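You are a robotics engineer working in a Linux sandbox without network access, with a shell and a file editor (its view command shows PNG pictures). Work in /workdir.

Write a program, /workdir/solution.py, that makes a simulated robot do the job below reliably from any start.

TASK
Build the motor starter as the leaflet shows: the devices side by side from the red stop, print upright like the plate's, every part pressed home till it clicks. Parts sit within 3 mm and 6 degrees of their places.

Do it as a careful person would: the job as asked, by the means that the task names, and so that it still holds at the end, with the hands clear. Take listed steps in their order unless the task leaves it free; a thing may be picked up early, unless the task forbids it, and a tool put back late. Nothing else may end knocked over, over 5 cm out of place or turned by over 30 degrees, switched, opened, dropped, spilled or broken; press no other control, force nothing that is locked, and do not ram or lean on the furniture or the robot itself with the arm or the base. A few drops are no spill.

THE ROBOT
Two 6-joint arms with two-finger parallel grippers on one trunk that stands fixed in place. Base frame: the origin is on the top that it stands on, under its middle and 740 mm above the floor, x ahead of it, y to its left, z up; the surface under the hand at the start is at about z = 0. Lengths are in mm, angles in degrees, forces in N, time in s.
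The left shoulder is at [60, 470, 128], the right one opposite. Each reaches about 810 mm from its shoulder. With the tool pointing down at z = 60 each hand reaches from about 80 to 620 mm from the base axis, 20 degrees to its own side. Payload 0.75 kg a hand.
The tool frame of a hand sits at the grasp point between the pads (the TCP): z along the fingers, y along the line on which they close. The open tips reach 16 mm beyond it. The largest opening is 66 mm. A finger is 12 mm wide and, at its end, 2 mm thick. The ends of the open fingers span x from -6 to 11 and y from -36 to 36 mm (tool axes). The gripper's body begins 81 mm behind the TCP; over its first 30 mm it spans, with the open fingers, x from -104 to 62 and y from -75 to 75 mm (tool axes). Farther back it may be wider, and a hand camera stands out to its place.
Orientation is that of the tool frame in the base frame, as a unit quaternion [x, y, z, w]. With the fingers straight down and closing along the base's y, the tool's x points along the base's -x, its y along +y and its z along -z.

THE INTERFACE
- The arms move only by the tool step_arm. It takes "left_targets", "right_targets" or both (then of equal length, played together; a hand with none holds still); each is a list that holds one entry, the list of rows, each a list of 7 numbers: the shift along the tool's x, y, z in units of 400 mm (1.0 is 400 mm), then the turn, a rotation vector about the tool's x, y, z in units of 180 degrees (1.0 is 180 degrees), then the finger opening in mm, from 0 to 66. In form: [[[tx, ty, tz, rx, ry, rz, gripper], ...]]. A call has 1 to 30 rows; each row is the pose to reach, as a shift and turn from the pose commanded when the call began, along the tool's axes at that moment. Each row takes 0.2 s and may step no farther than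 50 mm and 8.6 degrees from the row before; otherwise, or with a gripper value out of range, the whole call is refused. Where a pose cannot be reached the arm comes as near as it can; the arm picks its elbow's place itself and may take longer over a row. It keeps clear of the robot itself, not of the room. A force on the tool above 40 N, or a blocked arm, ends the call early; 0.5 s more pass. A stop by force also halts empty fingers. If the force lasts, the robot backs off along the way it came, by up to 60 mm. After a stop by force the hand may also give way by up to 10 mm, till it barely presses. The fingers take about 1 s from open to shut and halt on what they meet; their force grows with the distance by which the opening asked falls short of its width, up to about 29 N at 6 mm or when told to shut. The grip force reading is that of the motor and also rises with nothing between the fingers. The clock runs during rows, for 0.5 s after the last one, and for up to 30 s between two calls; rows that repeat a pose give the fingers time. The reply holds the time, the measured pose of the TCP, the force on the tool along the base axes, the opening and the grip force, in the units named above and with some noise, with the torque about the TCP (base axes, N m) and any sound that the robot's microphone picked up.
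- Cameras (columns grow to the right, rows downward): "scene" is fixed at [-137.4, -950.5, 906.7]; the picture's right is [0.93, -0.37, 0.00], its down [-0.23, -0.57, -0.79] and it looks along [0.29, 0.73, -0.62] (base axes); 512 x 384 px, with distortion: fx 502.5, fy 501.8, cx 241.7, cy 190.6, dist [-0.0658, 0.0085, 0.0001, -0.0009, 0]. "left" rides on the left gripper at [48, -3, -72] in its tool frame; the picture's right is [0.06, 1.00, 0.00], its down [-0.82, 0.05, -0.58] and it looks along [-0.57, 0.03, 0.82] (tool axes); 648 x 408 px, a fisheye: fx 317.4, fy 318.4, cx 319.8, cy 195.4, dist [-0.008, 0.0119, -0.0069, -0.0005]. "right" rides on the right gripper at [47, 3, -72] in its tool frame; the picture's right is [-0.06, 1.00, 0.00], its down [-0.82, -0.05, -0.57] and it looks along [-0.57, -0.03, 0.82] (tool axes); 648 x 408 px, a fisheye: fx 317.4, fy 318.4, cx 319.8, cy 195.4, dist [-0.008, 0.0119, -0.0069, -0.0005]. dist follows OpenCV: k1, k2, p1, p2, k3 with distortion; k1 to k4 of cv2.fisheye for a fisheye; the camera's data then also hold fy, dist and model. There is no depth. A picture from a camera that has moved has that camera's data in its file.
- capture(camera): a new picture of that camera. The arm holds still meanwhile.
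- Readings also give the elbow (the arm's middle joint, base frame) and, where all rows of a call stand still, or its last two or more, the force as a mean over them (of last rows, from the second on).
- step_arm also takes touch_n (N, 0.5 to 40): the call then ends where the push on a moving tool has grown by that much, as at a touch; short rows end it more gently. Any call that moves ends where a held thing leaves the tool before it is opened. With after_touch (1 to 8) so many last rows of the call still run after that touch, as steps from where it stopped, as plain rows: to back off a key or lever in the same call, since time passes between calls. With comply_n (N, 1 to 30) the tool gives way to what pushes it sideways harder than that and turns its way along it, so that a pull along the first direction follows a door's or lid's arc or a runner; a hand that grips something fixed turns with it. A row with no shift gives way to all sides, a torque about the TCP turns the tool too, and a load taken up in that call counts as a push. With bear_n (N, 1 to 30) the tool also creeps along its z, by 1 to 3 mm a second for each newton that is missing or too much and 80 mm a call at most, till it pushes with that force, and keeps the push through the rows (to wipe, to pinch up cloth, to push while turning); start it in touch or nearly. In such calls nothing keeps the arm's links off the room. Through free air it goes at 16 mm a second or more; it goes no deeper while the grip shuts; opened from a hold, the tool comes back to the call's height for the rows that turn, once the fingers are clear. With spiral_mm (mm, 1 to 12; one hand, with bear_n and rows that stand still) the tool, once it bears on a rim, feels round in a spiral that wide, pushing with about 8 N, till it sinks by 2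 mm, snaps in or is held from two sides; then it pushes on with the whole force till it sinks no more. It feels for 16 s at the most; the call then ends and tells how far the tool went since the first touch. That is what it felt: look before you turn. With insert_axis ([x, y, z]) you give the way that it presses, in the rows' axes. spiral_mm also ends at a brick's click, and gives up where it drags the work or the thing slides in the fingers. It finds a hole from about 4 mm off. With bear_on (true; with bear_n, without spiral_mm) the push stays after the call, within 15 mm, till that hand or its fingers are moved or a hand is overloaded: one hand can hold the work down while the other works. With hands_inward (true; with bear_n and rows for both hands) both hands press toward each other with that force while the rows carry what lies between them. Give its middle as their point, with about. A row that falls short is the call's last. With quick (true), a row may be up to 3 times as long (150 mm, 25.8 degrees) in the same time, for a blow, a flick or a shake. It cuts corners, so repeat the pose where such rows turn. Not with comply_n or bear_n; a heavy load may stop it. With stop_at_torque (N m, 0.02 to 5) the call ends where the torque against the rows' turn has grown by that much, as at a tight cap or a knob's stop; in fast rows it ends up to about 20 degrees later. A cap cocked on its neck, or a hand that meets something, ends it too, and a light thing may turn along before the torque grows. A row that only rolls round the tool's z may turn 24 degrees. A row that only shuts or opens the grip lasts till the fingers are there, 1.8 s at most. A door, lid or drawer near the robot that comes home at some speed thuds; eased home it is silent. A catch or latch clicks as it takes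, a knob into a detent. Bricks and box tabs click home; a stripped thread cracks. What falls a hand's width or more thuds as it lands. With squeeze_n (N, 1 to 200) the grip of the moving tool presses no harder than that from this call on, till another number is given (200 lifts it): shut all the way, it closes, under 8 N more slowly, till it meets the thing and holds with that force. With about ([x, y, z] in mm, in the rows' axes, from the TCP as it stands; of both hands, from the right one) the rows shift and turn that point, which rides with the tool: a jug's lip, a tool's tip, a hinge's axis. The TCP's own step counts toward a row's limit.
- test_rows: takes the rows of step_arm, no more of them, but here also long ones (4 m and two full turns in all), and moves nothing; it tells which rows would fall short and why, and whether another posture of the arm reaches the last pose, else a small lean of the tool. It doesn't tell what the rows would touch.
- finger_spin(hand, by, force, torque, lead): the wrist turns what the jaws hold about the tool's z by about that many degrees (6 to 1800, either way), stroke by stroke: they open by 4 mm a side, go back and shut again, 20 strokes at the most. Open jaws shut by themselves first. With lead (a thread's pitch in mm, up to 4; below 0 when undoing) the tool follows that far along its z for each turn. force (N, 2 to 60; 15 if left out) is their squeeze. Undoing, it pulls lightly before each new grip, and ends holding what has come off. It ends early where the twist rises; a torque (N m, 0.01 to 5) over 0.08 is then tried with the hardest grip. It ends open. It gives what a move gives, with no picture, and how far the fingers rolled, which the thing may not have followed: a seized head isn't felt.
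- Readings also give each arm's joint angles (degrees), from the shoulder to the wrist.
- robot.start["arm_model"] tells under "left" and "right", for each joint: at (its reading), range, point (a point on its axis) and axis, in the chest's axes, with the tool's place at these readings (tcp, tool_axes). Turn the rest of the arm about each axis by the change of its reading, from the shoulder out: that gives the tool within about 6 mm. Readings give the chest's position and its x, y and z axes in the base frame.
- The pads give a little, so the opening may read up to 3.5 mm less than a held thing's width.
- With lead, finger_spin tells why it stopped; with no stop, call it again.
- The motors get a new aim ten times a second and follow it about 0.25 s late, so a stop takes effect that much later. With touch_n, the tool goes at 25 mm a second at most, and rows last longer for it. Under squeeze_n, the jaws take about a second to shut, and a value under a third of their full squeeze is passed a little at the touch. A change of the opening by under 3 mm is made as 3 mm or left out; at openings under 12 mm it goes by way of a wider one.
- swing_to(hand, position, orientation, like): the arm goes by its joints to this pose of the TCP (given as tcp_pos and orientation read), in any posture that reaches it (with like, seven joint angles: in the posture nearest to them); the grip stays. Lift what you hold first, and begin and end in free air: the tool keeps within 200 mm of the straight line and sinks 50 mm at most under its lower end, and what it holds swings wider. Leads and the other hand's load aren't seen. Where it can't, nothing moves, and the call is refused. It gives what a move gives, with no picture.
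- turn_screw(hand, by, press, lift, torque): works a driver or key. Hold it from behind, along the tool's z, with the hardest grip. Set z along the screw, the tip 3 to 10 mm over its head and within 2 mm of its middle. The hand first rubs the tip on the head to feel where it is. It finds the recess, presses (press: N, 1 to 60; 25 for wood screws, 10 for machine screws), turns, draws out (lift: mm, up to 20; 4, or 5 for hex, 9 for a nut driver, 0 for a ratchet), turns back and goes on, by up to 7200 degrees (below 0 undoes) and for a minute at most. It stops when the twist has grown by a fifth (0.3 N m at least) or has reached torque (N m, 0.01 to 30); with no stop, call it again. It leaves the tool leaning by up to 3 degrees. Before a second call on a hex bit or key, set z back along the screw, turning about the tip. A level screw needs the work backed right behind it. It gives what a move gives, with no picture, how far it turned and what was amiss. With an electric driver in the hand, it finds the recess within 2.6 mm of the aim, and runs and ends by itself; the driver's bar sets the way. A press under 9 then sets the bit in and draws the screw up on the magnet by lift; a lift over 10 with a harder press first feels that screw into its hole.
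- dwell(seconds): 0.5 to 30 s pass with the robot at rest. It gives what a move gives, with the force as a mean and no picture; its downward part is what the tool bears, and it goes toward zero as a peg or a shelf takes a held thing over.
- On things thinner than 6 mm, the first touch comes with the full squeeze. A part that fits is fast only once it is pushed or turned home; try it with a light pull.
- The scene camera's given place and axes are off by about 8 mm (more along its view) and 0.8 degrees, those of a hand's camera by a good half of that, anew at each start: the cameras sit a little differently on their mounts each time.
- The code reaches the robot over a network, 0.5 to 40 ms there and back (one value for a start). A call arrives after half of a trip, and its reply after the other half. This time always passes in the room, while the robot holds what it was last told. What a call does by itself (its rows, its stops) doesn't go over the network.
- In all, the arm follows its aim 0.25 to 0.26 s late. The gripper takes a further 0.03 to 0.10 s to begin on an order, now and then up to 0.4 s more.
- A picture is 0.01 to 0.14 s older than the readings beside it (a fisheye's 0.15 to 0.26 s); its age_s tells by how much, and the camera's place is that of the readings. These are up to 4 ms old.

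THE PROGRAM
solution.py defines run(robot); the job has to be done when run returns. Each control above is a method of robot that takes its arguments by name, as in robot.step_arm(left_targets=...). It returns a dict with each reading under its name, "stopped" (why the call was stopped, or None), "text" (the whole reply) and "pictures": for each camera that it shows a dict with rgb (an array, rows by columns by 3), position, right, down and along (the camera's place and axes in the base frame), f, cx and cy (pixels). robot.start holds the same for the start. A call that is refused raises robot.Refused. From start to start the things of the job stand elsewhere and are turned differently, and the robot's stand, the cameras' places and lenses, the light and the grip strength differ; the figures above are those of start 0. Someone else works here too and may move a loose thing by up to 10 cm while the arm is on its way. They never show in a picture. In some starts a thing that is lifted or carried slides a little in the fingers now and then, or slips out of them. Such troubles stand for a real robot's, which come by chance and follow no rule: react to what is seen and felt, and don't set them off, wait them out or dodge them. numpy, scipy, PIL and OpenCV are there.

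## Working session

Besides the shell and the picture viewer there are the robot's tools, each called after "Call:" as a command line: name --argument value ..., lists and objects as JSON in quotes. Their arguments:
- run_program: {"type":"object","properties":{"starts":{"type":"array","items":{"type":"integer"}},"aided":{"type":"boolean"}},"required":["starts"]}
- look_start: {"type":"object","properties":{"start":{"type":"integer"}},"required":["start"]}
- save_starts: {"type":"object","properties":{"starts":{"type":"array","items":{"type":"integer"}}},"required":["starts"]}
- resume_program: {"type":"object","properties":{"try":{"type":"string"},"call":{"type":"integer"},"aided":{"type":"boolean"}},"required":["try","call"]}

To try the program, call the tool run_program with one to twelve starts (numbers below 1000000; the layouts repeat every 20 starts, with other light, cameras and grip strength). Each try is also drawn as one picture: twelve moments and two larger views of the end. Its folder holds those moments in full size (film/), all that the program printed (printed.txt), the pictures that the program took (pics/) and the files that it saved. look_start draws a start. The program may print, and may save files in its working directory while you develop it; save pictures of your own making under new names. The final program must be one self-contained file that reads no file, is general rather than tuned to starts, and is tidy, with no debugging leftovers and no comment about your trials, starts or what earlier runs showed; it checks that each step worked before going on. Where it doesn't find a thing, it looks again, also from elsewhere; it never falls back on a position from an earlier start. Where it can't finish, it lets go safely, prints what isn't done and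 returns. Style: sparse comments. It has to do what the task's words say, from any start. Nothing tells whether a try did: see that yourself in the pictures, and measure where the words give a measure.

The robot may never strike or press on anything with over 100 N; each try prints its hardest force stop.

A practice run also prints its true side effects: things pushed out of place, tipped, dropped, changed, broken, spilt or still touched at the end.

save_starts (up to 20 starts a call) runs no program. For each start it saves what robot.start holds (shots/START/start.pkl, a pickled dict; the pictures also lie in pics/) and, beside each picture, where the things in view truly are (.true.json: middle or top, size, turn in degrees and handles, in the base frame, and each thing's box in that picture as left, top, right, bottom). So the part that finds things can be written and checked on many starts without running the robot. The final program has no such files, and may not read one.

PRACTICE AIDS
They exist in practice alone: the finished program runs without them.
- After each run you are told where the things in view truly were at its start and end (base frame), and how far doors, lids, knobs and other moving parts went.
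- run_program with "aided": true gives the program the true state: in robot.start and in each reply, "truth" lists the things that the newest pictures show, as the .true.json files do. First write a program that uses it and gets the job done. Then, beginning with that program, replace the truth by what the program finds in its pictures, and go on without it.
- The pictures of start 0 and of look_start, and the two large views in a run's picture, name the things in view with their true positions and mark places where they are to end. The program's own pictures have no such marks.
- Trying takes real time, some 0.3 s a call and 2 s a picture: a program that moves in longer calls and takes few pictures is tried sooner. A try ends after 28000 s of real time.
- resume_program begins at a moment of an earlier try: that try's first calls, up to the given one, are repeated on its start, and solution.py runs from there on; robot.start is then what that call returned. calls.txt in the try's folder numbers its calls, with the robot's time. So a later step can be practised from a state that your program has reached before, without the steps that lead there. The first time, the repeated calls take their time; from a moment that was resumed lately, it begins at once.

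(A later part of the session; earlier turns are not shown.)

```bash
cd /workdir && cat mk.sh && cat src/g_hand.py src/h_job.py
```

```text
#!/bin/bash
# usage: mk.sh extra files... ; concatenates src + extras into solution.py
cd /workdir; cat "$@" > solution.py; python3 -c "compile(open('solution.py').read(),'s','exec')"


# ---------------------------------------------------------------- hands

TIP = 16.2
PADS = np.array([3.0, 0.0, 10.0])
HOUSING = np.vstack([grid(np.linspace(-104, 62, 9), np.linspace(-75, 75, 9), (-81, -130)), grid((30, 52), (-20, 0, 20), -68)])


def hull(opening):
    """Points on the gripper, in the tool's axes."""
    depth, across, outer, side = grid(np.linspace(0, 96, 13), (0, 0.5, 1), (0, 1), (-1, 1)).T
    thickness = np.minimum(2.3 + 0.43 * depth, 38)
    fingers = np.c_[8 + 0.2 * depth - across * (9.7 + 0.56 * depth), side * (opening / 2 + outer * thickness), TIP - depth]
    return np.vstack([fingers, HOUSING])


class Hand(Arm):
    """An arm with its camera, what it holds (load, in the tool's axes) and where it has seen the plate and its board."""

    def __init__(self, robot, side):
        super().__init__(robot, side)
        picture = robot.start["pictures"][side]
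        axes = rot(rotvec(np.c_[picture["right"], picture["down"], picture["along"]]))
        self.mount = inv(self.reading) @ pose(picture["position"], axes)
        self.outward = 1 if side == "left" else -1
        self.sightings, self.places = [], {}
        self.load, self.support, self.ceiling = None, 1.0, 100.0

    def picture(self):
        return self.robot.capture(camera=self.side)["pictures"][self.side]

    def look(self):
        return View(self.picture(), self.tool, self.mount, self.gap)

    def aimed(self, spot, yaw, tilt, distance, lean):
        """The pose from which the camera has the spot at that distance, lean degrees off the tool's z."""
        T = tool_pose((0, 0, 0), yaw, tilt)
        sight = rot((0, -lean, 0))[:, 2]
        return shifted(T, spot - apply(T, self.mount[:3, 3] + distance * sight))

    def above(self, T):
        """T, raised till the hand and its load are over everything."""
        points = np.vstack([hull(self.gap), self.load.skin]) if self.load else hull(self.gap)
        return self.eased(shifted(T, UP * max(0, self.ceiling - apply(T, points)[:, 2].min())))

    def rise(self):
        goal = self.above(self.tool)
        if goal[2, 3] > self.tool[2, 3] + 6:
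            self.move(goal, 20)

    def travel(self, goal):
        self.rise()
        self.move(self.above(goal))

    def park(self):
        self.travel(tool_pose((300, 300 * self.outward, 230), 60 - 25 * self.outward, 0))

    def reaches(self, goal, opening, margin):
        """Whether the arm gets down to goal with margin mm to spare from its own base."""
        inward = (self.chain.points[0] - goal[:3, 3]) * (1, 1, 0)
        try:
            path = self.path(self.above(goal), np.linspace(0.2, 1, 5))
            last = self.angles_for(shifted(goal, margin * inward / norm(inward)), path[-1])
        except Trouble:
            return False
        return "every row" in self.robot.test_rows(**self.rows([*path, last], opening))["text"]

    def floor(self, x, y):
        for name, shape in (("board", BOARD), ("plate", PLATE)):
            if (np.abs(apply(inv(self.places[name]), (x, y, 0))) < shape.size / 2)[:2].all():
                return shape.hi[0, 2]
        return 0.0

    def look_at_load(self):
        view = self.look()
        self.support, self.load.T = in_hand(view, self.load.shape, self.load.T, self.support)
        if self.support < 0.25:
            raise Trouble("it doesn't show between the fingers")
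        return view

    def release(self):
        self.sag.carry(0)
        self.load = None
        self.set_opening(min(OPEN, self.gap + 13))

    def sight(self, name, shape, shot, around):
        """Fits the board or the plate in a picture, and the joints' offsets to all that was seen so far."""
        picture, angles = shot
        view = View(picture, self.tool_at(angles), self.mount, self.gap)
        _, body = search([view], Body(shape, self.places.get(name, around)), [], 70, np.arange(-12, 13, 3), 5)
        fit = Fit(view, [body], [], body.T, (10, 10, 10, 3, 3, 3), (12, 6, 3))
        if fit.support > 0.42:
            self.sightings.append((name, angles, view.tool, fit))
            self.places = calibrate(self, self.sightings)
        return fit.support > 0.42

    def shoot(self, *aim):
        self.travel(self.aimed(*aim))
        return self.picture(), self.angles

    def survey(self):
        """Calibrates on the board and the plate. Gives the views of the board."""
        board, plate = np.array([295, 305 * self.outward, 0]), np.array([265, 30 * self.outward, 0])
        shots = [self.shoot(board, *aim) for aim in ((0, 24, 330, 29), (-50, 20, 300, 27), (90, 15, 320, 27))]
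        self.mount = mount_from_fingers([View(picture, self.tool, self.mount, self.gap) for picture, _ in shots])
        seen = sum(self.sight("board", BOARD, shot, flat(*board, -90)) for shot in shots)
        for yaw in (45, -20):
            if seen < 2:
                seen += self.sight("board", BOARD, self.shoot(board, yaw, 20, 340, 27), flat(*board, -90))
        seen = 0
        for yaw, distance in ((90, 230), (0, 290), (45, 260), (70, 280)):
            if seen < 2:
                seen += self.sight("plate", PLATE, self.shoot(plate, yaw, 0, distance, 20), flat(265, -25, 0, -90))
        if len(self.places) < 2:
            raise Trouble(f"the {self.side} camera doesn't find its board and the plate")
        return [View(picture, self.tool_at(angles), self.mount, self.gap) for picture, angles in shots]


# ---------------------------------------------------------------- the job

# In the leaflet's order: part, hand, its place on the plate (x, z), the fingertips on it (x, z), its width there, weight
STEPS = [
    ("circuit breaker", "left", (-93.5, 13.2), (-3, 44.5), 45, 2.2),
    ("fuse holder", "left", (-58, 13.2), (0, 44.5), 45, 0.6),
    ("contactor", "left", (-26, 13.2), (-3, 45), 45, 3.0),
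    ("timer", "left", (6, 13.2), (0, 44.5), 45, 0.8),
    ("relay socket", "left", (29.5, 13.2), (1, 16), 58, 0.2),
    ("grey terminal", "right", (50, 13.2), (0, 33), 38, 0.2),
    ("grey terminal", "right", (62.5, 13.2), (0, 33), 38, 0.2),
    ("grey terminal", "right", (75, 13.2), (0, 33), 38, 0.2),
    ("blue terminal", "right", (87.5, 13.2), (0, 33), 38, 0.2),
    ("earth terminal", "right", (100, 13.2), (0, 33), 38, 0.2),
    ("end stop", "right", (113.5, 13.2), (0, 18), 46, 0.2),
    ("fuse carrier", "right", (-58, 77.5), (-2.5, 8.5), 30, 0.2),
    ("auxiliary block", "left", (-26, 77.5), (-3, 9), 36, 0.2),
    ("relay", "right", (29.5, 45.5), (-3, 17), 28, 0.2),
    ("marker", "right", (113.5, 45.5), (-2.5, 9), 28, 0.2),
]
SEEN = 0.27  # the least score of a true match
TIPPING = 50  # how far the tool leans to take up a fallen part


class Grip:
    """The tool's pose in a part's own axes, and the part's width there."""

    def __init__(self, T, width):
        self.T, self.width, self.opening = T, width, min(OPEN, width + 16)


class Part(Body):
    def __init__(self, name, hand, seat, tips, width, weight):
        super().__init__(SHAPES[name])
        self.name, self.hand, self.weight = name, hand, weight
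        self.seat = pose((seat[0], 0, seat[1]))
        self.plugs_in = seat[1] > 20
        self.grip = Grip(pose((tips[0], 0, tips[1] + TIP), rot((180, 0, 0))), width)
        self.lost, self.upset, self.done = True, False, False
        self.tries, self.checks = 0, 0  # checks: how many more looks may confirm a click

    def seen_at(self, T):
        """Takes a sighting; of a part that looks the same both ways round, the way nearer to how it last stood."""
        last = flat(0, 0, 0, -90) if self.T is None else self.T
        ways = [T, T @ flat(0, 0, 0, 180)] if self.shape.symmetric else [T]
        T = min(ways, key=lambda way: norm(apart(way, last)[3:]))
        self.T = turned(T, apply(T, self.shape.centre), lean_of(T)) if norm(lean_of(T)) < 4 else T
        self.lost = False

    def sides(self, T):
        """The part's own level directions in which the camera can stand for a grip."""
        axes = (0, 1) if T[2, 2] > 0.7 else (1,) if T[2, 2] < -0.7 else (2,)
        return [sign * np.eye(3)[axis] for axis in axes for sign in (1, -1)]

    def grip_from(self, T, side, tilt=0):
        up = np.eye(3)[np.abs(T[2, :3]).argmax()]
        up = up * np.sign(up @ T[2, :3])
        across = np.cross(side, up)
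        axes = rot(-tilt * across) @ np.c_[side, across, -up]
        middle, width = self.shape.centre, np.abs(across) @ self.shape.size
        if width > 60:
            middle, width = 54 * UP, self.grip.width
        tips = middle + 5 * axes[:, 2]
        height = (tips - self.shape.centre) @ up + np.abs(up) @ self.shape.size / 2
        tips = tips + up * max(0, 2 + 5 * abs(np.sin(np.radians(tilt))) - height)
        return Grip(pose(tips - TIP * axes[:, 2], axes), width)

    def next_grip(self, T):
        """The grip for the rail, or else the one that tips the part a quarter turn toward upright."""
        return self.grip if T[2, 2] > 0.7 else self.grip_from(T, self.sides(T)[0], TIPPING)


class Job:
    def __init__(self, robot):
        self.hands = {side: Hand(robot, side) for side in ("left", "right")}
        self.parts = [Part(name, self.hands[side], *rest) for name, side, *rest in STEPS]
        self.troubles = (Trouble, robot.Refused)

    def next_part(self):
        return next((part for part in self.parts if not part.done), None)

    def assembly(self, plate):
        return [Body(PLATE, plate)] + [Body(part.shape, plate @ part.seat) for part in self.parts if part.done]

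    def others(self, part):
        loose = [other for other in self.parts if not (other is part or other.done or other.lost)]
        return self.assembly(part.hand.places["plate"]) + loose

    # ---- finding

    def survey(self):
        for side in ("right", "left"):
            self.hands[side].park()
        for side in ("right", "left"):
            hand = self.hands[side]
            views = hand.survey()
            if side == "right":
                hand.park()
            board = hand.places["board"]
            cells = apply(board, grid(np.arange(-100, 101, 50), np.arange(-125, 126, 50), 8))
            rests = [rot(yaw * UP) @ board[:3, :3] for yaw in (-4, 4, -12, 12)]
            for part in self.parts:
                if part.hand is hand:
                    score, body = scan(views, part.shape, cells, rests, self.others(part))
                    if score > SEEN:
                        part.seen_at(body.T)

    def view_of(self, hand, spot, yaw, distance):
        x, y = np.clip(spot[0], 200, 470), hand.outward * np.clip(hand.outward * spot[1], -130, 520)
        hand.opening = OPEN
        hand.travel(hand.aimed(np.array([x, y, spot[2]]), yaw, 10, distance, 24))
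        return hand.look()

    def views_of(self, part, spot, yaws, distance):
        """Two views of a spot, blind to the edges of the board and the plate."""
        hand, views = part.hand, []
        known = [Body(BOARD, hand.places["board"]), Body(PLATE, hand.places["plate"])]
        for yaw in yaws:
            if len(views) < 2:
                with suppress(Trouble):
                    views.append(self.view_of(hand, spot, yaw, distance).ignoring(known, self.others(part)))
        return views

    def match_near(self, part, views, spot, reach):
        """The best match within reach of a spot: standing, on its seat or fallen."""
        hand, others = part.hand, self.others(part)
        steps = np.arange(-reach, reach + 1, 50)
        cells = [(x, y, hand.floor(x, y)) for x, y in spot[:2] + grid(steps, steps) if 60 < x < 540]
        cells += [(*body.centre[:2], body.skin[:, 2].max()) for body in self.assembly(hand.places["plate"])[1:]
                  if body.distance(spot[None]) < reach + 25]
        matches = [scan(views, part.shape, cells, part.shape.rests(False), others, True)]
        seat = Body(part.shape, hand.places["plate"] @ part.seat)
        if np.abs(seat.centre - spot)[:2].max() < reach + 30:
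            matches.append(settle(views, seat, others, 20, True))
        score, body = best_of(matches)
        if reach == 0 or score < 1.4 * SEEN:
            fallen = scan(views, part.shape, cells, part.shape.rests(True), others, True)
            score, body = fallen if fallen[0] > 1.25 * score else (score, body)
        return score, body

    def find(self, part):
        """Looks for a part round where it last was, then over the board and the plate, and checks each find from near."""
        hand = part.hand
        board, plate = hand.places["board"][:3, 3], hand.places["plate"][:3, 3] + (0, 50 * hand.outward, 0)
        last = board if part.T is None else part.centre * (1, 1, 0)
        for spot, yaws, reach in ((last, (70, 0, 35), 100), (last, (35, -35, 0), 150), (plate, (0, 70, 35), 200), (board, (90, -20, 35), 200)):
            views = self.views_of(part, spot, yaws, 250 + reach / 3)
            score, body = self.match_near(part, views, spot, reach) if views else (0, None)
            views = self.views_of(part, body.centre, (0, 80, 40, -30), 180) if score > 0.6 * SEEN else []
            score, body = self.match_near(part, views, body.centre, 0) if views else (0, None)
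            if score > SEEN:
                part.upset = True
                return part.seen_at(body.T)
        raise Trouble("not found")

    # ---- picking

    def room(self, part, T, grip, others):
        """How far the gripper stays from everything else when it takes the part at T."""
        points = apply(T @ grip.T, np.vstack([hull(grip.opening), HOUSING - 50 * UP]))
        return min(apply(T @ grip.T, HOUSING)[:, 2].min() - 10, *(other.distance(points) for other in others))

    def reachable(self, part, T, grip):
        return part.hand.reaches(T @ grip.T, grip.opening, 5 + 3 * part.tries)

    def free_place(self, part, grip, matrix):
        """Where the part, turned to matrix and then to any heading, can be set down and be taken again."""
        hand, others = part.hand, self.others(part)
        board = hand.places["board"]
        spots = [*apply(board, grid(np.linspace(-72, 72, 5), np.linspace(-90, 90, 5), 0)), *grid((340, 400), 510 * hand.outward, 0)]
        places = []
        for x, y, _ in spots:
            near = [other for other in others if other.distance(np.array([[x, y, 20]])) < 200] or others
            for yaw in np.arange(-135, 181, 45):
                T = part.shape.stood(rot(yaw * UP) @ matrix, x, y, hand.floor(x, y))
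                skin = Body(part.shape, T).skin[::5]
                room = min(16, self.room(part, T, grip, near), self.room(part, T, part.next_grip(T), near),
                           *(other.distance(skin) - 6 for other in near))
                awkward = norm((x - 330, y - board[1, 3])) + abs(wrap(yaw_of(T @ part.next_grip(T).T) + 90)) + abs(yaw) / 2
                places += [(room - awkward / 40, T)] if room > 4 else []
        places = [T for _, T in sorted(places, key=lambda place: -place[0])]
        for T in places[:40]:
            if self.reachable(part, T, grip) and self.reachable(part, T, part.next_grip(T)):
                return T
        raise Trouble("no free place to set it down")

    def take(self, part, grip):
        """Goes down to the part, looking on the way, and grips it."""
        hand = part.hand
        hand.opening = grip.opening
        start = part.T @ grip.T @ pose(-90 * UP)
        hand.travel(start)
        if hand.tool[2, 3] > start[2, 3] + 25:
            hand.move(start)
        for back in (40, 2):
            score, body = settle([hand.look()], part, self.others(part), 12, part.upset)
            if score < 0.8 * SEEN:
                raise Trouble("it isn't where it was")
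            part.seen_at(body.T)
            hand.move(part.T @ grip.T @ pose(-back * UP), 20)
        hand.trim(part.T @ grip.T, PADS, 1.2, 1.5)
        if norm(hand.miss(part.T @ grip.T, PADS)) > 4:
            raise Trouble("the hand doesn't get down to it")
        hand.set_opening(0)
        if abs(hand.gap - grip.width) > 4:
            hand.set_opening(grip.opening)
            raise Trouble("the grip missed")
        held = inv(hand.tool) @ part.T
        held[:3, 3] -= (0, apply(held, part.shape.centre)[1], 0)
        hand.load, hand.support = Body(part.shape, held), 1.0
        hand.sag.carry(part.weight)

    def put(self, part, T):
        hand = part.hand
        hand.travel(T @ inv(hand.load.T))
        for height in (20, 4):
            with suppress(Trouble):
                hand.look_at_load()
            hand.move(shifted(T, height * UP) @ inv(hand.load.T), 16)
        hand.ease(shifted(T, -1.5 * UP) @ inv(hand.load.T), hand.load.centre, free=False)
        part.T, part.upset = T, True
        hand.release()
        hand.move(hand.tool @ pose(-35 * UP), 15)
        hand.rise()

    def set_aside(self, part):
        hand = part.hand
        T = hand.tool @ hand.load.T
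        self.put(part, self.free_place(part, Grip(inv(hand.load.T), hand.gap), rot(lean_of(T)) @ T[:3, :3]))

    def fetch(self, part):
        """Takes the part by its grip for the rail. First stands it up, or moves it to where there is room, if need be."""
        for _ in range(6):
            T, others, wanted = part.T, self.others(part), part.next_grip(part.T)
            plain = [part.grip_from(T, side, tilt) for tilt in (0, 25, -25) for side in part.sides(T)]
            rooms = {grip: min(self.room(part, T, grip, others), 10) for grip in [wanted, *plain]}
            rooms[wanted] += 10 if rooms[wanted] > 1.5 else 0.5
            grip = next((grip for grip in sorted(rooms, key=rooms.get, reverse=True) if self.reachable(part, T, grip)), None)
            if grip is None:
                raise Trouble("no grip is in reach")
            if grip is part.grip:
                return self.take(part, grip)
            matrix = rot(lean_of(T)) @ T[:3, :3] @ rot(90 * grip.T[:3, 1] * (grip is wanted))
            place = self.free_place(part, grip, rot(lean_of(matrix)) @ matrix)
            self.take(part, grip)
            self.put(part, place)
        raise Trouble("it can't be got into the right grip")

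    # ---- fitting

    def see_plate(self, part, view, hiding):
        """Fits the plate with what is on it; from many starts, if it shows badly where it was."""
        hand = part.hand

        def fitted(T):
            fit = Fit(view, self.assembly(T), hiding, T @ part.seat, (4, 4, 3, 0.2, 0.2, 0.7))
            return fit.support, fit.move @ T

        plate = hand.places["plate"]
        plate = turned(plate, (plate @ part.seat)[:3, 3], lean_of(plate))
        support, best = fitted(plate)
        if support < 0.42:
            starts = [plate @ pose(shift) for shift in grid(np.arange(-28, 29, 7), (-7, 0, 7), 0)]
            starts.append(search([view], Body(PLATE, plate), hiding, 100, np.arange(-24, 25, 3), 5)[1].T)
            other = best_of(fitted(fitted(T)[1]) for T in starts)
            support, best = other if other[0] > 1.1 * support else (support, best)
        if support < 0.3:
            raise Trouble("the plate doesn't show")
        hand.places["plate"] = best

    def observe(self, part):
        """Looks at the held part and the plate together. Gives the part's shift and turn from its seat."""
        hand = part.hand
        view = hand.look_at_load()
        load = Body(part.shape, view.tool @ hand.load.T)
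        self.see_plate(part, view, [load])
        return as_six(inv(hand.places["plate"] @ part.seat) @ load.T)

    def over_seat(self, part, along, height):
        return part.hand.places["plate"] @ shifted(part.seat, (along, 0, height)) @ inv(part.hand.load.T)

    def press(self, part):
        """If the part sits true, presses harder and harder till it clicks."""
        hand, foot = part.hand, part.hand.load.T[:3, 3]
        try:
            hand.bear(-6 * UP, foot)
            if not hand.clicked and (np.abs(self.observe(part)) < (2.4, 1.8, 7.5, 4, 4, 4)).all():
                for force in (12, 18, 24, 29, 34):
                    if not hand.clicked:
                        hand.bear(-force * UP, foot)
            hand.bear(0 * UP, foot)
        except Trouble:
            if not hand.clicked:
                raise
        return hand.clicked

    def bring_home(self, part):
        """Brings a device down beside its neighbour and slides it over; a plug-in part comes straight down."""
        hand = part.hand
        if norm(apart(hand.tool, self.over_seat(part, 0, 2))[:3]) < 7 and self.press(part):
            return
        aside = 0 if part.plugs_in or any(other.done for other in self.parts[self.parts.index(part):]) else 1
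        hand.travel(self.over_seat(part, 8 * aside, 0))
        self.observe(part)
        if not part.plugs_in:
            hand.move(self.over_seat(part, 5 * aside, 14), 16)
            self.observe(part)
        for _ in range(3):
            hand.move(self.over_seat(part, aside, 10), 14)
            if norm(self.observe(part)[3:5]) < 2:
                hand.trim(self.over_seat(part, 0, 10), hand.load.T[:3, 3])
                hand.ease(self.over_seat(part, 0, 1.5), hand.load.T[:3, 3], free=False)
                if self.press(part):
                    return
        raise Trouble("it doesn't click")

    def place(self, part):
        hand = part.hand
        hand.clicked = False
        self.bring_home(part)
        part.T, part.checks = hand.places["plate"] @ part.seat, 2
        hand.release()
        hand.move(hand.eased(shifted(hand.tool, 45 * UP)), 15)

    def inspect(self, part, view):
        """Measures where a part that has clicked sits."""
        hand = part.hand
        part.checks -= 1
        seat = Body(part.shape, hand.places["plate"] @ part.seat)
        self.see_plate(part, view, [seat])
        seat.T = hand.places["plate"] @ part.seat
        others = self.assembly(hand.places["plate"])
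        fitted = Body(part.shape, Fit(view, [seat], others, seat.T, (2, 2, 1, 1.5, 1.5, 1.5), (8, 5, 3)).move @ seat.T)
        off = as_six(inv(seat.T) @ fitted.T)
        if judge([view], [fitted], others)[0] < 0.5 * SEEN or norm(off[:3]) > 3 or norm(off[3:]) > 6:
            raise Trouble("it doesn't show in its place")
        part.done = True

    def back_off(self, part):
        hand = part.hand
        if hand.load and hand.gap < 4:
            part.T, hand.load = hand.tool @ hand.load.T, None
            hand.sag.carry(0)
        part.lost = not hand.load
        hand.rise()

    def mount(self, part):
        hand = part.hand
        hand.ceiling = 14 + max(86, *(body.skin[:, 2].max() for body in self.others(part)))
        for part.tries in range(8):
            try:
                if part.tries:
                    self.back_off(part)
                if part.checks:
                    return self.inspect(part, self.view_of(hand, part.centre, 55 + 15 * part.checks, 150))
                if hand.load and part.tries % 2 == 0:
                    self.set_aside(part)
                if not hand.load:
                    if part.lost:
                        self.find(part)
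                    self.fetch(part)
                self.place(part)
                return self.inspect(part, hand.look())
            except self.troubles as trouble:
                print(f"{part.name}: {trouble}")
        raise Trouble(f"the {part.name} can't be fitted")

    def build(self):
        self.survey()
        hand = self.parts[0].hand
        for _ in range(2 * len(self.parts)):
            part = self.next_part()
            if part is None:
                return
            if part.hand is not hand:
                hand.park()
            hand = part.hand
            self.mount(part)
            if hand.popped:  # a neighbour may have come off
                for other in self.parts:
                    if other.done and 0 < norm(other.seat[:3, 3] - part.seat[:3, 3]) < 66:
                        other.done, other.checks = False, 2
            hand.popped = False

    def clear_away(self, hand):
        """Sets down whatever the hand still holds and takes it out of the way."""
        if hand.load:
            self.back_off(self.next_part())
        if hand.load:
            self.set_aside(self.next_part())
        hand.park()


def run(robot):
    job = Job(robot)
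    try:
        job.build()
    except job.troubles as trouble:
        print(f"Stopping: {trouble}")
    for hand in job.hands.values():
        try:
            job.clear_away(hand)
        except job.troubles as trouble:
            print(f"The {hand.side} hand can't be cleared: {trouble}")
    left = [part.name for part in job.parts if not part.done]
    print("Not done: " + ", ".join(left) if left else "Every part has clicked home and was seen in its place.")
```

```bash
cd /workdir && cat src/a_geom.py src/b_shape.py src/c_parts.py
```

```text
"""Builds the motor starter: finds the parts with the hand cameras, sets them on the rail and clicks them home."""
import copy
import re
from contextlib import suppress

import cv2
import numpy as np
from scipy.optimize import least_squares
from scipy.spatial.transform import Rotation

norm = np.linalg.norm
UP = np.array([0.0, 0.0, 1.0])


# ---------------------------------------------------------------- geometry

def rot(vector):
    return Rotation.from_rotvec(np.asarray(vector, float), degrees=True).as_matrix()


def rotvec(matrix):
    return Rotation.from_matrix(matrix).as_rotvec(degrees=True)


def pose(position=(0, 0, 0), matrix=None):
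    T = np.eye(4)
    T[:3, 3] = position
    if matrix is not None:
        T[:3, :3] = matrix
    return T


def flat(x, y, z, yaw):
    return pose((x, y, z), rot((0, 0, yaw)))


def inv(T):
    return np.linalg.inv(T)


def apply(T, points):
    return np.asarray(points, float) @ T[:3, :3].T + T[:3, 3]


def motion(six):
    return pose(six[:3], rot(six[3:]))


def as_six(T):
    return np.r_[T[:3, 3], rotvec(T[:3, :3])]


def yaw_of(T):
    return float(np.degrees(np.arctan2(T[1, 0], T[0, 0])))


def shifted(T, shift):
    return pose(shift) @ T


def wrap(angle):
    return (angle + 180) % 360 - 180


def apart(A, B):
    """The shift and turn from pose B to pose A, along the base axes."""
    return np.r_[A[:3, 3] - B[:3, 3], rotvec(A[:3, :3] @ B[:3, :3].T)]


def turned(T, about, turn):
    """T turned about a point by a rotation vector, along the base axes."""
    return pose(about, rot(turn)) @ shifted(T, -about)


def lean_of(T):
    """The small turn that would make the steepest of T's axes plumb."""
    axis = T[:3, np.abs(T[2, :3]).argmax()]
    return np.degrees(np.cross(axis * np.sign(axis[2]), UP))


def grid(*ranges):
    return np.stack(np.meshgrid(*ranges), -1).reshape(-1, len(ranges))


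def tool_pose(position, yaw=0.0, tilt=0.0):
    """Fingers down; at yaw 0 the camera is on the robot's side, and a tilt brings it over the fingers."""
    return pose(position, rot((0, 0, yaw)) @ rot((0, 180 + tilt, 0)))


# ---------------------------------------------------------------- shapes

def box(width, length, z0, z1, colour, x=0.0, y=0.0, bevel=0.0):
    return (x - width / 2, y - length / 2, z0), (x + width / 2, y + length / 2, z1), colour, bevel


class Shape:
    """A union of boxes with flat prints and round heads on it; holds pieces of its edges and spots on its skin."""

    def __init__(self, boxes, prints=(), rings=(), step=4.0):
        self.lo, self.hi, colours, self.bevels = (np.array(v, float) for v in zip(*boxes, *prints))
        self.solids = len(boxes)
        self.size = self.hi.max(0) - self.lo.min(0)
        self.centre = self.lo.min(0) + self.size / 2
        pieces = [self.edge_pieces(i, axis, step) for i in range(len(self.lo)) for axis in range(3)]
        for x, y, z, radius in rings:
            angle = np.linspace(0, 2 * np.pi, 7)
            circle = np.c_[x + radius * 1.1 * np.cos(angle), y + radius * 1.1 * np.sin(angle), np.full(7, z)]
            pieces.append(np.stack([circle[:-1], circle[1:]], 1))
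        pieces = np.concatenate(pieces)
        _, first = np.unique(np.round(pieces.mean(1) * 5 + 0.13), axis=0, return_index=True)
        self.edges = pieces[np.sort(first)]
        faces = [self.face_spots(i, axis, side, step) for i in range(len(self.lo)) for axis in range(3) for side in (0, 1)]
        spots, normals, owners = (np.concatenate(v) for v in zip(*faces))
        keep = ~self.inside(spots + normals)
        for x, y, z, radius in rings:
            keep &= norm(spots - (x, y, z), axis=1) > radius + 1
        for i in range(self.solids, len(self.lo)):
            keep &= (owners >= i) | ((spots < self.lo[i] - 1) | (spots > self.hi[i] + 1)).any(1)
        self.spots, self.normals, self.colours = spots[keep], normals[keep], colours[owners[keep]]
        self.patches = (self.colours[:, None] == np.unique(colours, axis=0)).all(2)
        self.symmetric = np.allclose(sorted(self.lo[:, 1]), sorted(-self.hi[:, 1]))

    def inside(self, points):
        return ((points[:, None] > self.lo[:self.solids]) & (points[:, None] < self.hi[:self.solids])).all(2).any(1)

    def face_spots(self, i, axis, side, step):
        lo, hi = self.lo[i], self.hi[i]
        ticks = [np.linspace(a, b, 2 * round((b - a) / step - 0.1) + 1)[1::2] for a, b in zip(lo, hi)]
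        ticks[axis] = [(lo, hi)[side][axis]]
        spots = np.stack(np.meshgrid(*ticks), -1).reshape(-1, 3)
        return spots, np.tile(np.eye(3)[axis] * (2 * side - 1), (len(spots), 1)), np.full(len(spots), i)

    def edge_pieces(self, i, axis, step):
        lo, hi = self.lo[i], self.hi[i]
        length = hi[axis] - lo[axis]
        if length < 2:
            return np.zeros((0, 2, 3))
        ticks = np.linspace(lo[axis] + 0.5, hi[axis] - 0.5, max(1, round(length / step)) + 1)
        along, u, v = np.roll(np.eye(3), -axis, 0)
        line = np.stack([ticks[:-1], ticks[1:]], 1)[..., None] * along
        corners = [(u * (lo, hi)[a] + v * (lo, hi)[b], u * (1 - 2 * a), v * (1 - 2 * b)) for a in (0, 1) for b in (0, 1)]
        pieces = []
        for corner, first, second in corners:
            edge = line + corner
            around = sum(self.inside(edge.mean(1) + 0.3 * (a * u + b * v)) for a in (-1, 1) for b in (-1, 1))
            if i >= self.solids:
                pieces.append(edge)
            else:
                pieces += [edge[around == 3], *(edge[around == 1] + self.bevels[i] * way for way in (first, second))]
        return np.concatenate(pieces)

    def hits(self, origin, points):
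        """For rays from origin to points: the share of the way at which each first meets the shape."""
        direction = points - origin
        direction = np.where(np.abs(direction) < 1e-9, 1e-9, direction)[:, None]
        lo, hi = (corner[:self.solids] for corner in (self.lo + self.bevels[:, None] / 2, self.hi - self.bevels[:, None] / 2))
        a, b = (lo - origin) / direction, (hi - origin) / direction
        enter, leave = np.minimum(a, b).max(2), np.maximum(a, b).min(2)
        return np.where((enter < leave) & (leave > 0), enter, np.inf).min(1)

    def distance(self, points):
        """From the nearest of the points to the shape."""
        beyond = np.maximum(self.lo[:self.solids] - points[:, None], points[:, None] - self.hi[:self.solids])
        return norm(np.maximum(beyond, 0), axis=2).min()

    def stood(self, matrix, x, y, floor):
        """The pose in which the shape, turned so, stands on the floor with its centre over x, y."""
        return pose(np.array([x, y, floor + np.abs(matrix[2]) @ self.size / 2]) - matrix @ self.centre, matrix)

    def rests(self, fallen):
        """The ways in which it can stand, or lie when it has fallen, 12 degrees apart."""
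        ends = (0,) if self.symmetric else (0, 180)
        sides = [rot((0, 90, 0)) @ rot((0, 0, end + quarter)) for end in ends for quarter in (0, 90)]
        faces = [rot((0, 180, 0)), *sides] if fallen else [np.eye(3)]
        return [rot(yaw * UP) @ face for face in faces for yaw in range(0, 180 if self.symmetric and round(face[2, 2]) else 360, 12)]


class Body:
    def __init__(self, shape, T=None):
        self.shape, self.T = shape, T

    @property
    def centre(self):
        return apply(self.T, self.shape.centre)

    @property
    def skin(self):
        return apply(self.T, self.shape.spots)

    def distance(self, points):
        return self.shape.distance(apply(inv(self.T), points))

    def overlaps(self, other):
        small, large = sorted((self, other), key=lambda body: body.shape.size.prod())
        return large.distance(small.centre + 0.6 * (small.skin[::3] - small.centre)) == 0


# ---------------------------------------------------------------- the kit
# Each thing's own axes: x along the rail away from the red stop, y up its print, z up from its foot.

GREY, PALE, WHITE, BLACK = (132, 135, 144), (180, 180, 182), (222, 222, 224), (54, 54, 58)
BLUE, GREEN, YELLOW, BEIGE = (50, 84, 165), (54, 132, 74), (198, 172, 62), (168, 154, 122)
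ORANGE, RED, STEEL, JET = (205, 109, 52), (180, 52, 46), (175, 176, 178), (42, 42, 45)


def device(width, length, shoulder, colour, nose=None, bevel=0.8):
    boxes = [box(width, length, 6, shoulder, colour, bevel=bevel)]
    boxes += [box(width, length / 2 - 19.1, 0, 6, colour, y=side * (length / 4 + 9.55), bevel=1.2) for side in (-1, 1)]
    return boxes + ([box(width, nose[0], shoulder, nose[1], colour, bevel=bevel)] if nose else [])


def pocket(width, length, floor, colour, play):
    return [wall for side in (-1, 1) for wall in (box(2.35, length, floor, floor + 4, colour, x=side * (width / 2 + play)),
                                                  box(width, 2.35, floor, floor + 4, colour, y=side * (length / 2 + play)))]


def heads(columns, y, z, radius):
    return [(x, side * y, z, radius) for x in columns for side in (-1, 1)]


def terminal(colour, band=False):
    prints = [box(12, 10, 12, 46.1, YELLOW)] if band else []
    return Shape(device(12, 50, 30, colour, (38, 46), 0.5), prints, heads([0], 11.1, 46.1, 3.9))


SHAPES = {
    "circuit breaker": Shape(device(52, 80, 42, PALE, (45, 64), 0) + [box(48, 7.6, 64, 72, BLACK, y=-8, bevel=0.8)],
                             [box(50.4, 12.5, 64, 64, WHITE, y=15.8)], heads([-17.6, 0, 17.6], 31.3, 43.5, 2.7)),
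    "fuse holder": Shape(device(18, 80, 42, GREY, (45, 64), 0.6) + pocket(12, 30, 64, GREY, 1.65),
                         rings=heads([0], 31.2, 43.5, 2.7)),
    "contactor": Shape(device(45, 80, 42, BLACK, (45, 64)) + pocket(30.5, 36.5, 64, BLACK, 2),
                       rings=heads([-15, 0, 15], 31.4, 43.8, 2.7)),
    "timer": Shape(device(18, 80, 42, BLUE, (45, 64)), [box(15.2, 11.3, 64, 64, WHITE, y=15.2)],
                   heads([0], 31.2, 43.2, 2.8) + [(0, -6, 65.6, 6.9)]),
    "relay socket": Shape(device(28, 58, 32, JET) + pocket(21, 28.4, 32, JET, 1.95),
                          rings=heads([-8.1, 0, 8.1], 23.6, 32.8, 2.6)),
    "grey terminal": terminal(GREY),
    "blue terminal": terminal(BLUE),
    "earth terminal": terminal(GREEN, band=True),
    "end stop": Shape(device(14, 46, 32, BEIGE, bevel=0.5) + pocket(8, 27.8, 32, BEIGE, 1.7)),
    "fuse carrier": Shape([box(12, 30, 0, 22, GREEN, bevel=1.05)],
                          [box(0, 20.2, 9.2, 12.3, (110, 145, 120), x=side * 6) for side in (-1, 1)]),
    "auxiliary block": Shape([box(30, 36, 0, 24, GREY, bevel=0.9)], [box(7.8, 7.8, 24, 24, RED)],
                             heads([-7, 7], 12.1, 25.2, 2.2)),
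    "relay": Shape([box(21, 28, 0, 34, ORANGE, bevel=1)], [box(7.6, 9.6, 34, 34, (61, 51, 46))]),
    "marker": Shape([box(8, 28, 0, 22, YELLOW, bevel=0.95)], [box(6, 22.4, 22.2, 22.2, WHITE)]),
}
BOARD = Shape([box(240, 280, 0, 8, (54, 81, 128))], [box(121, 12, 8, 8, WHITE, y=-130.6)], step=8)
PLATE = Shape([box(300, 136, 0, 12, STEEL), box(11.5, 45.6, 12, 47.6, RED, x=-126.3)]
              + [box(276, 4.9, 18.5, 19.5, STEEL, y=side * 15.05) for side in (-1, 1)],
              [box(290.5, 14.2, 12, 12, WHITE, y=-54.2)]
              + [box(1.6, 12, 12, 12, WHITE, x, -54.2) for x in (-119, -66.8, -48.4, -3, 15.2, 121)],
              [(x, 0, 13.3, 3.2) for x in (-100, 0, 100)] + [(-126.3, 0, 48.5, 2.6)], step=6)
```

```bash
cd /workdir && cat src/d_view.py
```

```text
# ---------------------------------------------------------------- pictures

FINGER_EDGES = (((8.0, 0.0, 16.2), (-1.7, 0.0, 16.2), 0.15, 0.85, 1),
                ((8.0, 2.3, 16.2), (19.27, 26.66, -40.0), 0.05, 0.85, -1),
                ((-1.7, -0.05, 16.2), (-23.74, 6.05, -45.0), 0.03, 0.95, 1))
FINGER_OUTLINE = ((-38, 10, -84), (-1.7, 0, 16.2), (8, 0, 16.2), (8, 2.3, 16.2), (19.3, 26.7, -40),
                  (25, 30, -47), (26, 90, -47))
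SHADE = (0.56, 0.6, 0.66)


def hues(rgb):
    """Colours in units in which about 1 tells two things apart; the table counts as (170, 170, 170)."""
    red, green, blue = np.moveaxis(np.asarray(rgb, np.float32), -1, 0)
    total = red + green + blue + 30
    return np.stack([(red - blue) / total / 0.06, (2 * green - red - blue) / total / 0.09, np.log(total) / 0.4], -1)


class View:
    """A hand camera's picture. tool is where the tool is believed to be, mount the camera's place on it."""

    def __init__(self, picture, tool, mount, gap):
        self.rgb, self.lens = picture["rgb"], picture
        self.tool, self.mount, self.gap = tool, mount, gap
        self.tones = cv2.GaussianBlur(16 * np.sqrt(self.rgb.astype(np.float32) + 10), (0, 0), 0.7)
        self.clear = self.clear_mask()
        shown = self.rgb[self.clear > 0][::7].astype(np.float32)
        table = shown[(shown.min(1) > 0.7 * shown.max(1)) & (shown.max(1) > 90)]
        self.white = np.median(table, 0) if len(table) > 200 else np.full(3, 160, np.float32)
        self.hues = hues(cv2.GaussianBlur(self.rgb / self.white * 170, (0, 0), 1))
        self.grains = {}

    @property
    def camera(self):
        return self.tool @ self.mount

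    def lens_map(self, points):
        radius = np.hypot(points[..., 0], points[..., 1]) + 1e-9
        angle = np.minimum(np.arctan2(radius, points[..., 2]), 1.5)
        scale = angle * np.polyval([*self.lens["dist"][3::-1], 1], angle ** 2) / radius
        return np.stack([self.lens["f"] * scale * points[..., 0] + self.lens["cx"],
                         self.lens["fy"] * scale * points[..., 1] + self.lens["cy"]], -1)

    def project(self, points):
        return self.lens_map(apply(inv(self.camera), points))

    def rays(self, pixels):
        plane = (pixels - (self.lens["cx"], self.lens["cy"])) / (self.lens["f"], self.lens["fy"])
        radius = norm(plane, axis=-1, keepdims=True) + 1e-9
        angle = radius / np.polyval([*self.lens["dist"][3::-1], 1], radius ** 2)
        return np.concatenate([plane / radius * np.sin(angle), np.cos(angle)], -1) @ self.camera[:3, :3].T

    def on_level(self, pixels, height):
        eye, rays = self.camera[:3, 3], self.rays(pixels)
        return eye + rays * (height - eye[2]) / np.minimum(rays[..., 2:], -0.1)

    def clear_mask(self):
        """Pixels that show neither the fingers nor the lens's dark border."""
        height, width = self.rgb.shape[:2]
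        mask = np.zeros((height, width), np.uint8)
        cv2.circle(mask, (round(self.lens["cx"]), round(self.lens["cy"])), round(self.lens["f"] * 1.04), 1, -1)
        corners = np.array(FINGER_OUTLINE, float) + (0, self.gap / 2, 0)
        outline = np.concatenate([np.linspace(a, b, 12) for a, b in zip(corners, corners[1:])])
        for side in (-1, 1):
            polygon = self.lens_map(apply(inv(self.mount), outline * (1, side, 1)))
            polygon = np.vstack([polygon, [width / 2 + side * width, 2 * height]])
            cv2.fillPoly(mask, [np.round(polygon).astype(np.int32)], 0)
        return cv2.erode(mask, np.ones((7, 7), np.uint8), borderValue=0).astype(np.float32)

    def baring(self, body):
        """A copy in which a held body counts as clear right up to the fingers."""
        points = apply(inv(self.tool) @ body.T, body.shape.edges.reshape(-1, 3))
        pixels = self.lens_map(apply(inv(self.mount), points[np.abs(points[:, 1]) < self.gap / 2 + 2]))
        view, mask = copy.copy(self), np.zeros_like(self.clear)
        if len(pixels):
            cv2.fillConvexPoly(mask, cv2.convexHull(np.round(pixels).astype(np.int32)), 1)
        view.clear, view.grains = np.maximum(self.clear, cv2.dilate(mask, np.ones((11, 11)))), {}
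        return view

    def ignoring(self, bodies, others):
        """A copy that is blind along the edges of these bodies."""
        view = copy.copy(self)
        view.clear, view.grains = self.clear.copy(), {}
        cv2.polylines(view.clear, np.round(self.project(self.visible_edges(bodies, others))).astype(np.int32), False, 0, 5)
        return view

    def sample(self, image, pixels):
        grid = np.asarray(pixels, np.float32).reshape(-1, 2)
        spare = -len(grid) % 512
        grid = np.pad(grid, ((0, spare), (0, 0))).reshape(-1, 512, 2)
        values = cv2.remap(image, grid, None, cv2.INTER_LINEAR).reshape(-1, *image.shape[2:])
        return values[:len(values) - spare].reshape(*np.shape(pixels)[:-1], *image.shape[2:])

    def unhidden(self, points, bodies):
        eye = self.camera[:3, 3]
        seen = np.ones(len(points), bool)
        for body in bodies:
            back = inv(body.T)
            far = norm(points[seen] - eye, axis=1)
            seen[seen] = body.shape.hits(apply(back, eye), apply(back, points[seen])) * far > far - 0.5
        return seen

    def grain(self, blur):
        """For each pixel: the doubled angle of the edges round it, as cosine and sine, and whether it is clear."""
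        if blur not in self.grains:
            slope = cv2.Scharr(self.tones, -1, 1, 0) / 32 + 1j * cv2.Scharr(self.tones, -1, 0, 1) / 32
            grey = slope.mean(2, keepdims=True)
            doubled = grey[..., 0] ** 2 + ((slope - grey) ** 2).sum(2)
            doubled *= self.clear / (np.abs(doubled) + 9)
            soft = cv2.GaussianBlur(np.dstack([doubled.real, doubled.imag]), (0, 0), blur)
            self.grains[blur] = np.dstack([soft * np.hypot(1, blur * 0.65), self.clear]).astype(np.float32)
        return self.grains[blur]

    def edge_peaks(self, ends, reach):
        """Looks across each projected edge piece; gives its normal, and the offsets and weights of the steps there."""
        along = ends[:, 1] - ends[:, 0]
        normal = along[:, ::-1] * (-1, 1) / norm(along, axis=1)[:, None]
        offsets = np.arange(-reach - 2, reach + 3)
        spots = ends[:, None, 0] + np.linspace(0.1, 0.9, 5)[:, None] * along[:, None]
        grid = spots[:, :, None] + offsets[:, None] * normal[:, None, None]
        profile = self.sample(self.tones, grid).mean(1)
        slope = (profile[:, 2:] - profile[:, :-2]) / 2
        grey = slope.mean(2)
        strength = np.sqrt(grey ** 2 + ((slope - grey[..., None]) ** 2).sum(2))
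        left, middle, right = strength[:, :-2], strength[:, 1:-1], strength[:, 2:]
        peak = (middle > left) & (middle >= right) & (self.sample(self.clear, grid[:, 2, 2:-2]) > 0.5)
        place = offsets[2:-2] + np.clip((left - right) / np.minimum(2 * (left - 2 * middle + right), -1e-6), -1, 1)
        return normal, place, np.where(peak, middle ** 2 / (middle ** 2 + 9), 0)

    def visible_edges(self, bodies, others, most=2000):
        edges = np.concatenate([apply(body.T, body.shape.edges) for body in bodies])
        edges = edges[thin(len(edges), most)]
        ends = self.project(edges)
        edges = edges[(norm(ends[:, 1] - ends[:, 0], axis=1) > 1.5) & (self.sample(self.clear, ends.mean(1)) > 0.99)]
        return edges[self.unhidden(edges.mean(1), [*bodies, *others])]


def thin(count, most):
    return np.unique(np.linspace(0, count - 1, min(count, most)).astype(int))


def likeness(view, body, others, shifts, blur, most):
    """For the body slid by each of the shifts (x, y): how well its colours and its edges match, and the share that shows."""
    def slid(points):
        base = view.project(points)
        slopes = np.stack([view.project(points + step) - base for step in np.eye(3)[:2]])
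        return (base + np.tensordot(shifts, slopes, 1)).astype(np.float32)

    shape, eye = body.shape, apply(inv(body.T), view.camera[:3, 3])
    sight = eye - shape.spots
    facing = (sight * shape.normals).sum(1) / norm(sight, axis=1)
    chosen = np.flatnonzero(np.arange(len(facing)) * 0.618 % 1 < facing * min(1, 8 * most / len(facing)))
    chosen = chosen[view.unhidden(apply(body.T, shape.spots[chosen]), [body])]
    edges = view.visible_edges([body], others, 3 * most)
    if len(chosen) < 4 or len(edges) < 8:
        return np.zeros((3, len(shifts)))
    chosen, edges = chosen[thin(len(chosen), most)], edges[thin(len(edges), most)]
    expected = hues(shape.colours[chosen] * np.where(shape.normals[chosen] @ body.T[2:3, :3].T > 0.5, 1, SHADE))
    leeway = 1 + (0.15 * norm(expected[:, :2], axis=1) + 0.7 * np.maximum(0, 13.5 - expected[:, 2]))[:, None] * (1, 1, 0)
    spots = apply(body.T, shape.spots[chosen])
    pixels = slid(spots)
    distance = (((view.sample(view.hues, pixels) - expected) / leeway.astype(np.float32)) ** 2).sum(2)
    clear = view.sample(view.clear, pixels) * view.unhidden(spots, others)
    alike, patches = clear / (1 + (distance / 2) ** 2), shape.patches[chosen]
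    worst = ((alike @ patches + 0.5) / (clear @ patches + 0.5)).min(1)
    colour = alike.sum(1) / (clear.sum(1) + 0.5) * np.minimum(1, worst + 0.5)
    along = np.diff(view.project(edges), axis=1)[:, 0] @ (1, 1j)
    doubled = -(along / np.abs(along)) ** 2
    grain = view.sample(view.grain(blur), slid(edges.mean(1)))
    edge = (grain[..., 0] * doubled.real + grain[..., 1] * doubled.imag).sum(1)
    return colour, edge / (0.7 * grain[..., 2].sum(1) + 0.3 * len(edges)), clear.mean(1)


def pooled(scores, shares):
    """The mean score of several views; less, where they show under half of the thing."""
    return (scores * shares).sum(0) / np.maximum(shares.sum(0), len(shares) / 2)


def best_of(matches):
    return max(matches, key=lambda match: match[0], default=(0.0, None))


def search(views, body, others, reach, yaws, step=2.2):
    """The best match within reach mm of the body, at these turns from it; step is in pixels."""
    pitch = step * min(norm(view.camera[:3, 3] - body.centre) / view.lens["f"] for view in views)
    ticks = np.arange(-round(reach / pitch), round(reach / pitch) + 1) * pitch
    shifts, matches = grid(ticks, ticks), []
    for yaw in yaws:
        T = turned(body.T, body.centre, yaw * UP)
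        colour, edge, share = np.stack([likeness(view, Body(body.shape, T), others, shifts, 0.7 * step, 110) for view in views], 1)
        score = pooled(colour * (edge + 0.15), share)
        matches.append((score.max(), Body(body.shape, shifted(T, (*shifts[score.argmax()], 0)))))
    return best_of(matches)


class Fit:
    """Moves bodies as one till their edges lie on the picture's. spread is how far they may go (mm, degrees)."""

    def __init__(self, view, bodies, others, pivot, spread, reaches=(10, 5, 3)):
        self.six, self.support, self.count = np.zeros(6), 0.0, 0
        self.pivot = pivot
        prior = np.diag(1 / np.maximum(spread, 1e-4) ** 2)
        self.information = prior
        for reach in reaches:
            moved = [Body(body.shape, self.move @ body.T) for body in bodies]
            edges = view.visible_edges(moved, others)
            self.count = len(edges)
            if self.count < 8:
                self.support = 0.0
                return
            ends = view.project(edges)
            normal, place, weight = view.edge_peaks(ends, reach)
            weight *= np.minimum(norm(ends[:, 1] - ends[:, 0], axis=1) / 6, 1)[:, None] ** 0.5
            points = apply(inv(self.move), edges.mean(1))
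            base = view.project(edges.mean(1))

            def offset(six):
                return ((view.project(apply(self.moved_by(six), points)) - base) * normal).sum(1)

            slopes = np.stack([offset(self.six + 0.01 * e) for e in np.eye(6)], 1) / 0.01
            for width in np.geomspace(reach / 2, max(reach / 4, 0.7), 6):
                miss = place - offset(self.six)[:, None]
                belief = weight * np.exp(-0.5 * (miss / width) ** 2)
                trust = belief.sum(1) / (belief.sum(1) + 0.25)
                pull = (belief * miss).sum(1) / (belief.sum(1) + 1e-9)
                scaled = slopes.T * trust / (1.5 * width) ** 2
                self.information = scaled @ slopes + prior
                self.six = self.six + np.linalg.solve(self.information, scaled @ pull - prior @ self.six)
            self.support = float((belief.max(1)).mean())

    def moved_by(self, six):
        return self.pivot @ motion(six) @ inv(self.pivot)

    @property
    def move(self):
        return self.moved_by(self.six)


def judge(views, bodies, others):
    """The score of a thing, given as it was fitted in each view, and the best of those fits."""
    colour, edge, share = np.hstack([likeness(view, body, others, np.zeros((1, 2)), 1.2, 250) for view, body in zip(views, bodies)])
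    return pooled(colour * edge, share), bodies[(colour * edge * share).argmax()]


def settle(views, body, others, reach, loose=False):
    """Searches near a body and fits what it finds there. A loose fit also lets it lean and stand higher or lower."""
    _, body = search(views, body, others, reach, (-4, 0, 4))
    matches = []
    for spread, reaches, odds in (((4, 4, 1.5, 0.7, 0.7, 5), (5, 3), 1), ((6, 6, 6, 8, 8, 6), (14, 9, 5, 3), 0.85))[:1 + loose]:
        fits = [Fit(view, [body], others, pose(body.centre), spread, reaches) for view in views]
        score, fitted = judge(views, [Body(body.shape, fit.move @ body.T) for fit in fits], others)
        matches.append((odds * score, fitted))
    return best_of(matches)


def scan(views, shape, cells, rests, others, loose=False):
    """The best match within 25 mm of any cell (x, y, floor), leaving out what is known to be something else."""
    found, shifts = [], grid(*[np.arange(-24, 25, 4.0)] * 2)
    for cell in cells:
        near = [other for other in others if other.distance(np.array([cell])) < 110]
        bodies = [Body(shape, shape.stood(rest, *cell)) for rest in rests]
        hints = (np.stack([likeness(view, body, near, shifts, 2.1, 30) for view in views], 1) for body in bodies[::8])
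        if any(pooled(colour, share).max() > 0.3 for colour, _, share in hints):
            matches = sorted((search(views, body, near, 26, [0], 3) for body in bodies), key=lambda match: -match[0])
            found += [match for match in matches[:1 + len(rests) // 8] if not any(map(match[1].overlaps, near))]
    found.sort(key=lambda match: -match[0])
    matches = [settle(views, body, others, 4, loose) for _, body in found[:3 + len(rests) // 8]]
    return best_of(match for match in matches if not any(map(match[1].overlaps, others)))


def in_hand(view, shape, held, expected):
    """Fits a held part, from many starts if it shows less well than expected. Gives its support and its pose in the tool."""
    def fitted(x, z, pitch):
        body = Body(shape, view.tool @ motion((x, 0, z, 0, pitch, 0)) @ held)
        fit = Fit(view.baring(body), [body], [], view.tool, (4, 1.5, 4, 1.5, 4, 2), (12, 6, 3))
        return fit.support, inv(view.tool) @ fit.move @ body.T

    best = fitted(0, 0, 0)
    if best[0] < 0.87 * expected:
        other = best_of(fitted(*slide) for slide in grid((-4, 0, 4), (-5, 0, 5, 10, 15), (-16, -8, 0, 8, 16)))
        best = other if other[0] > 1.08 * best[0] else best
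    return best
```

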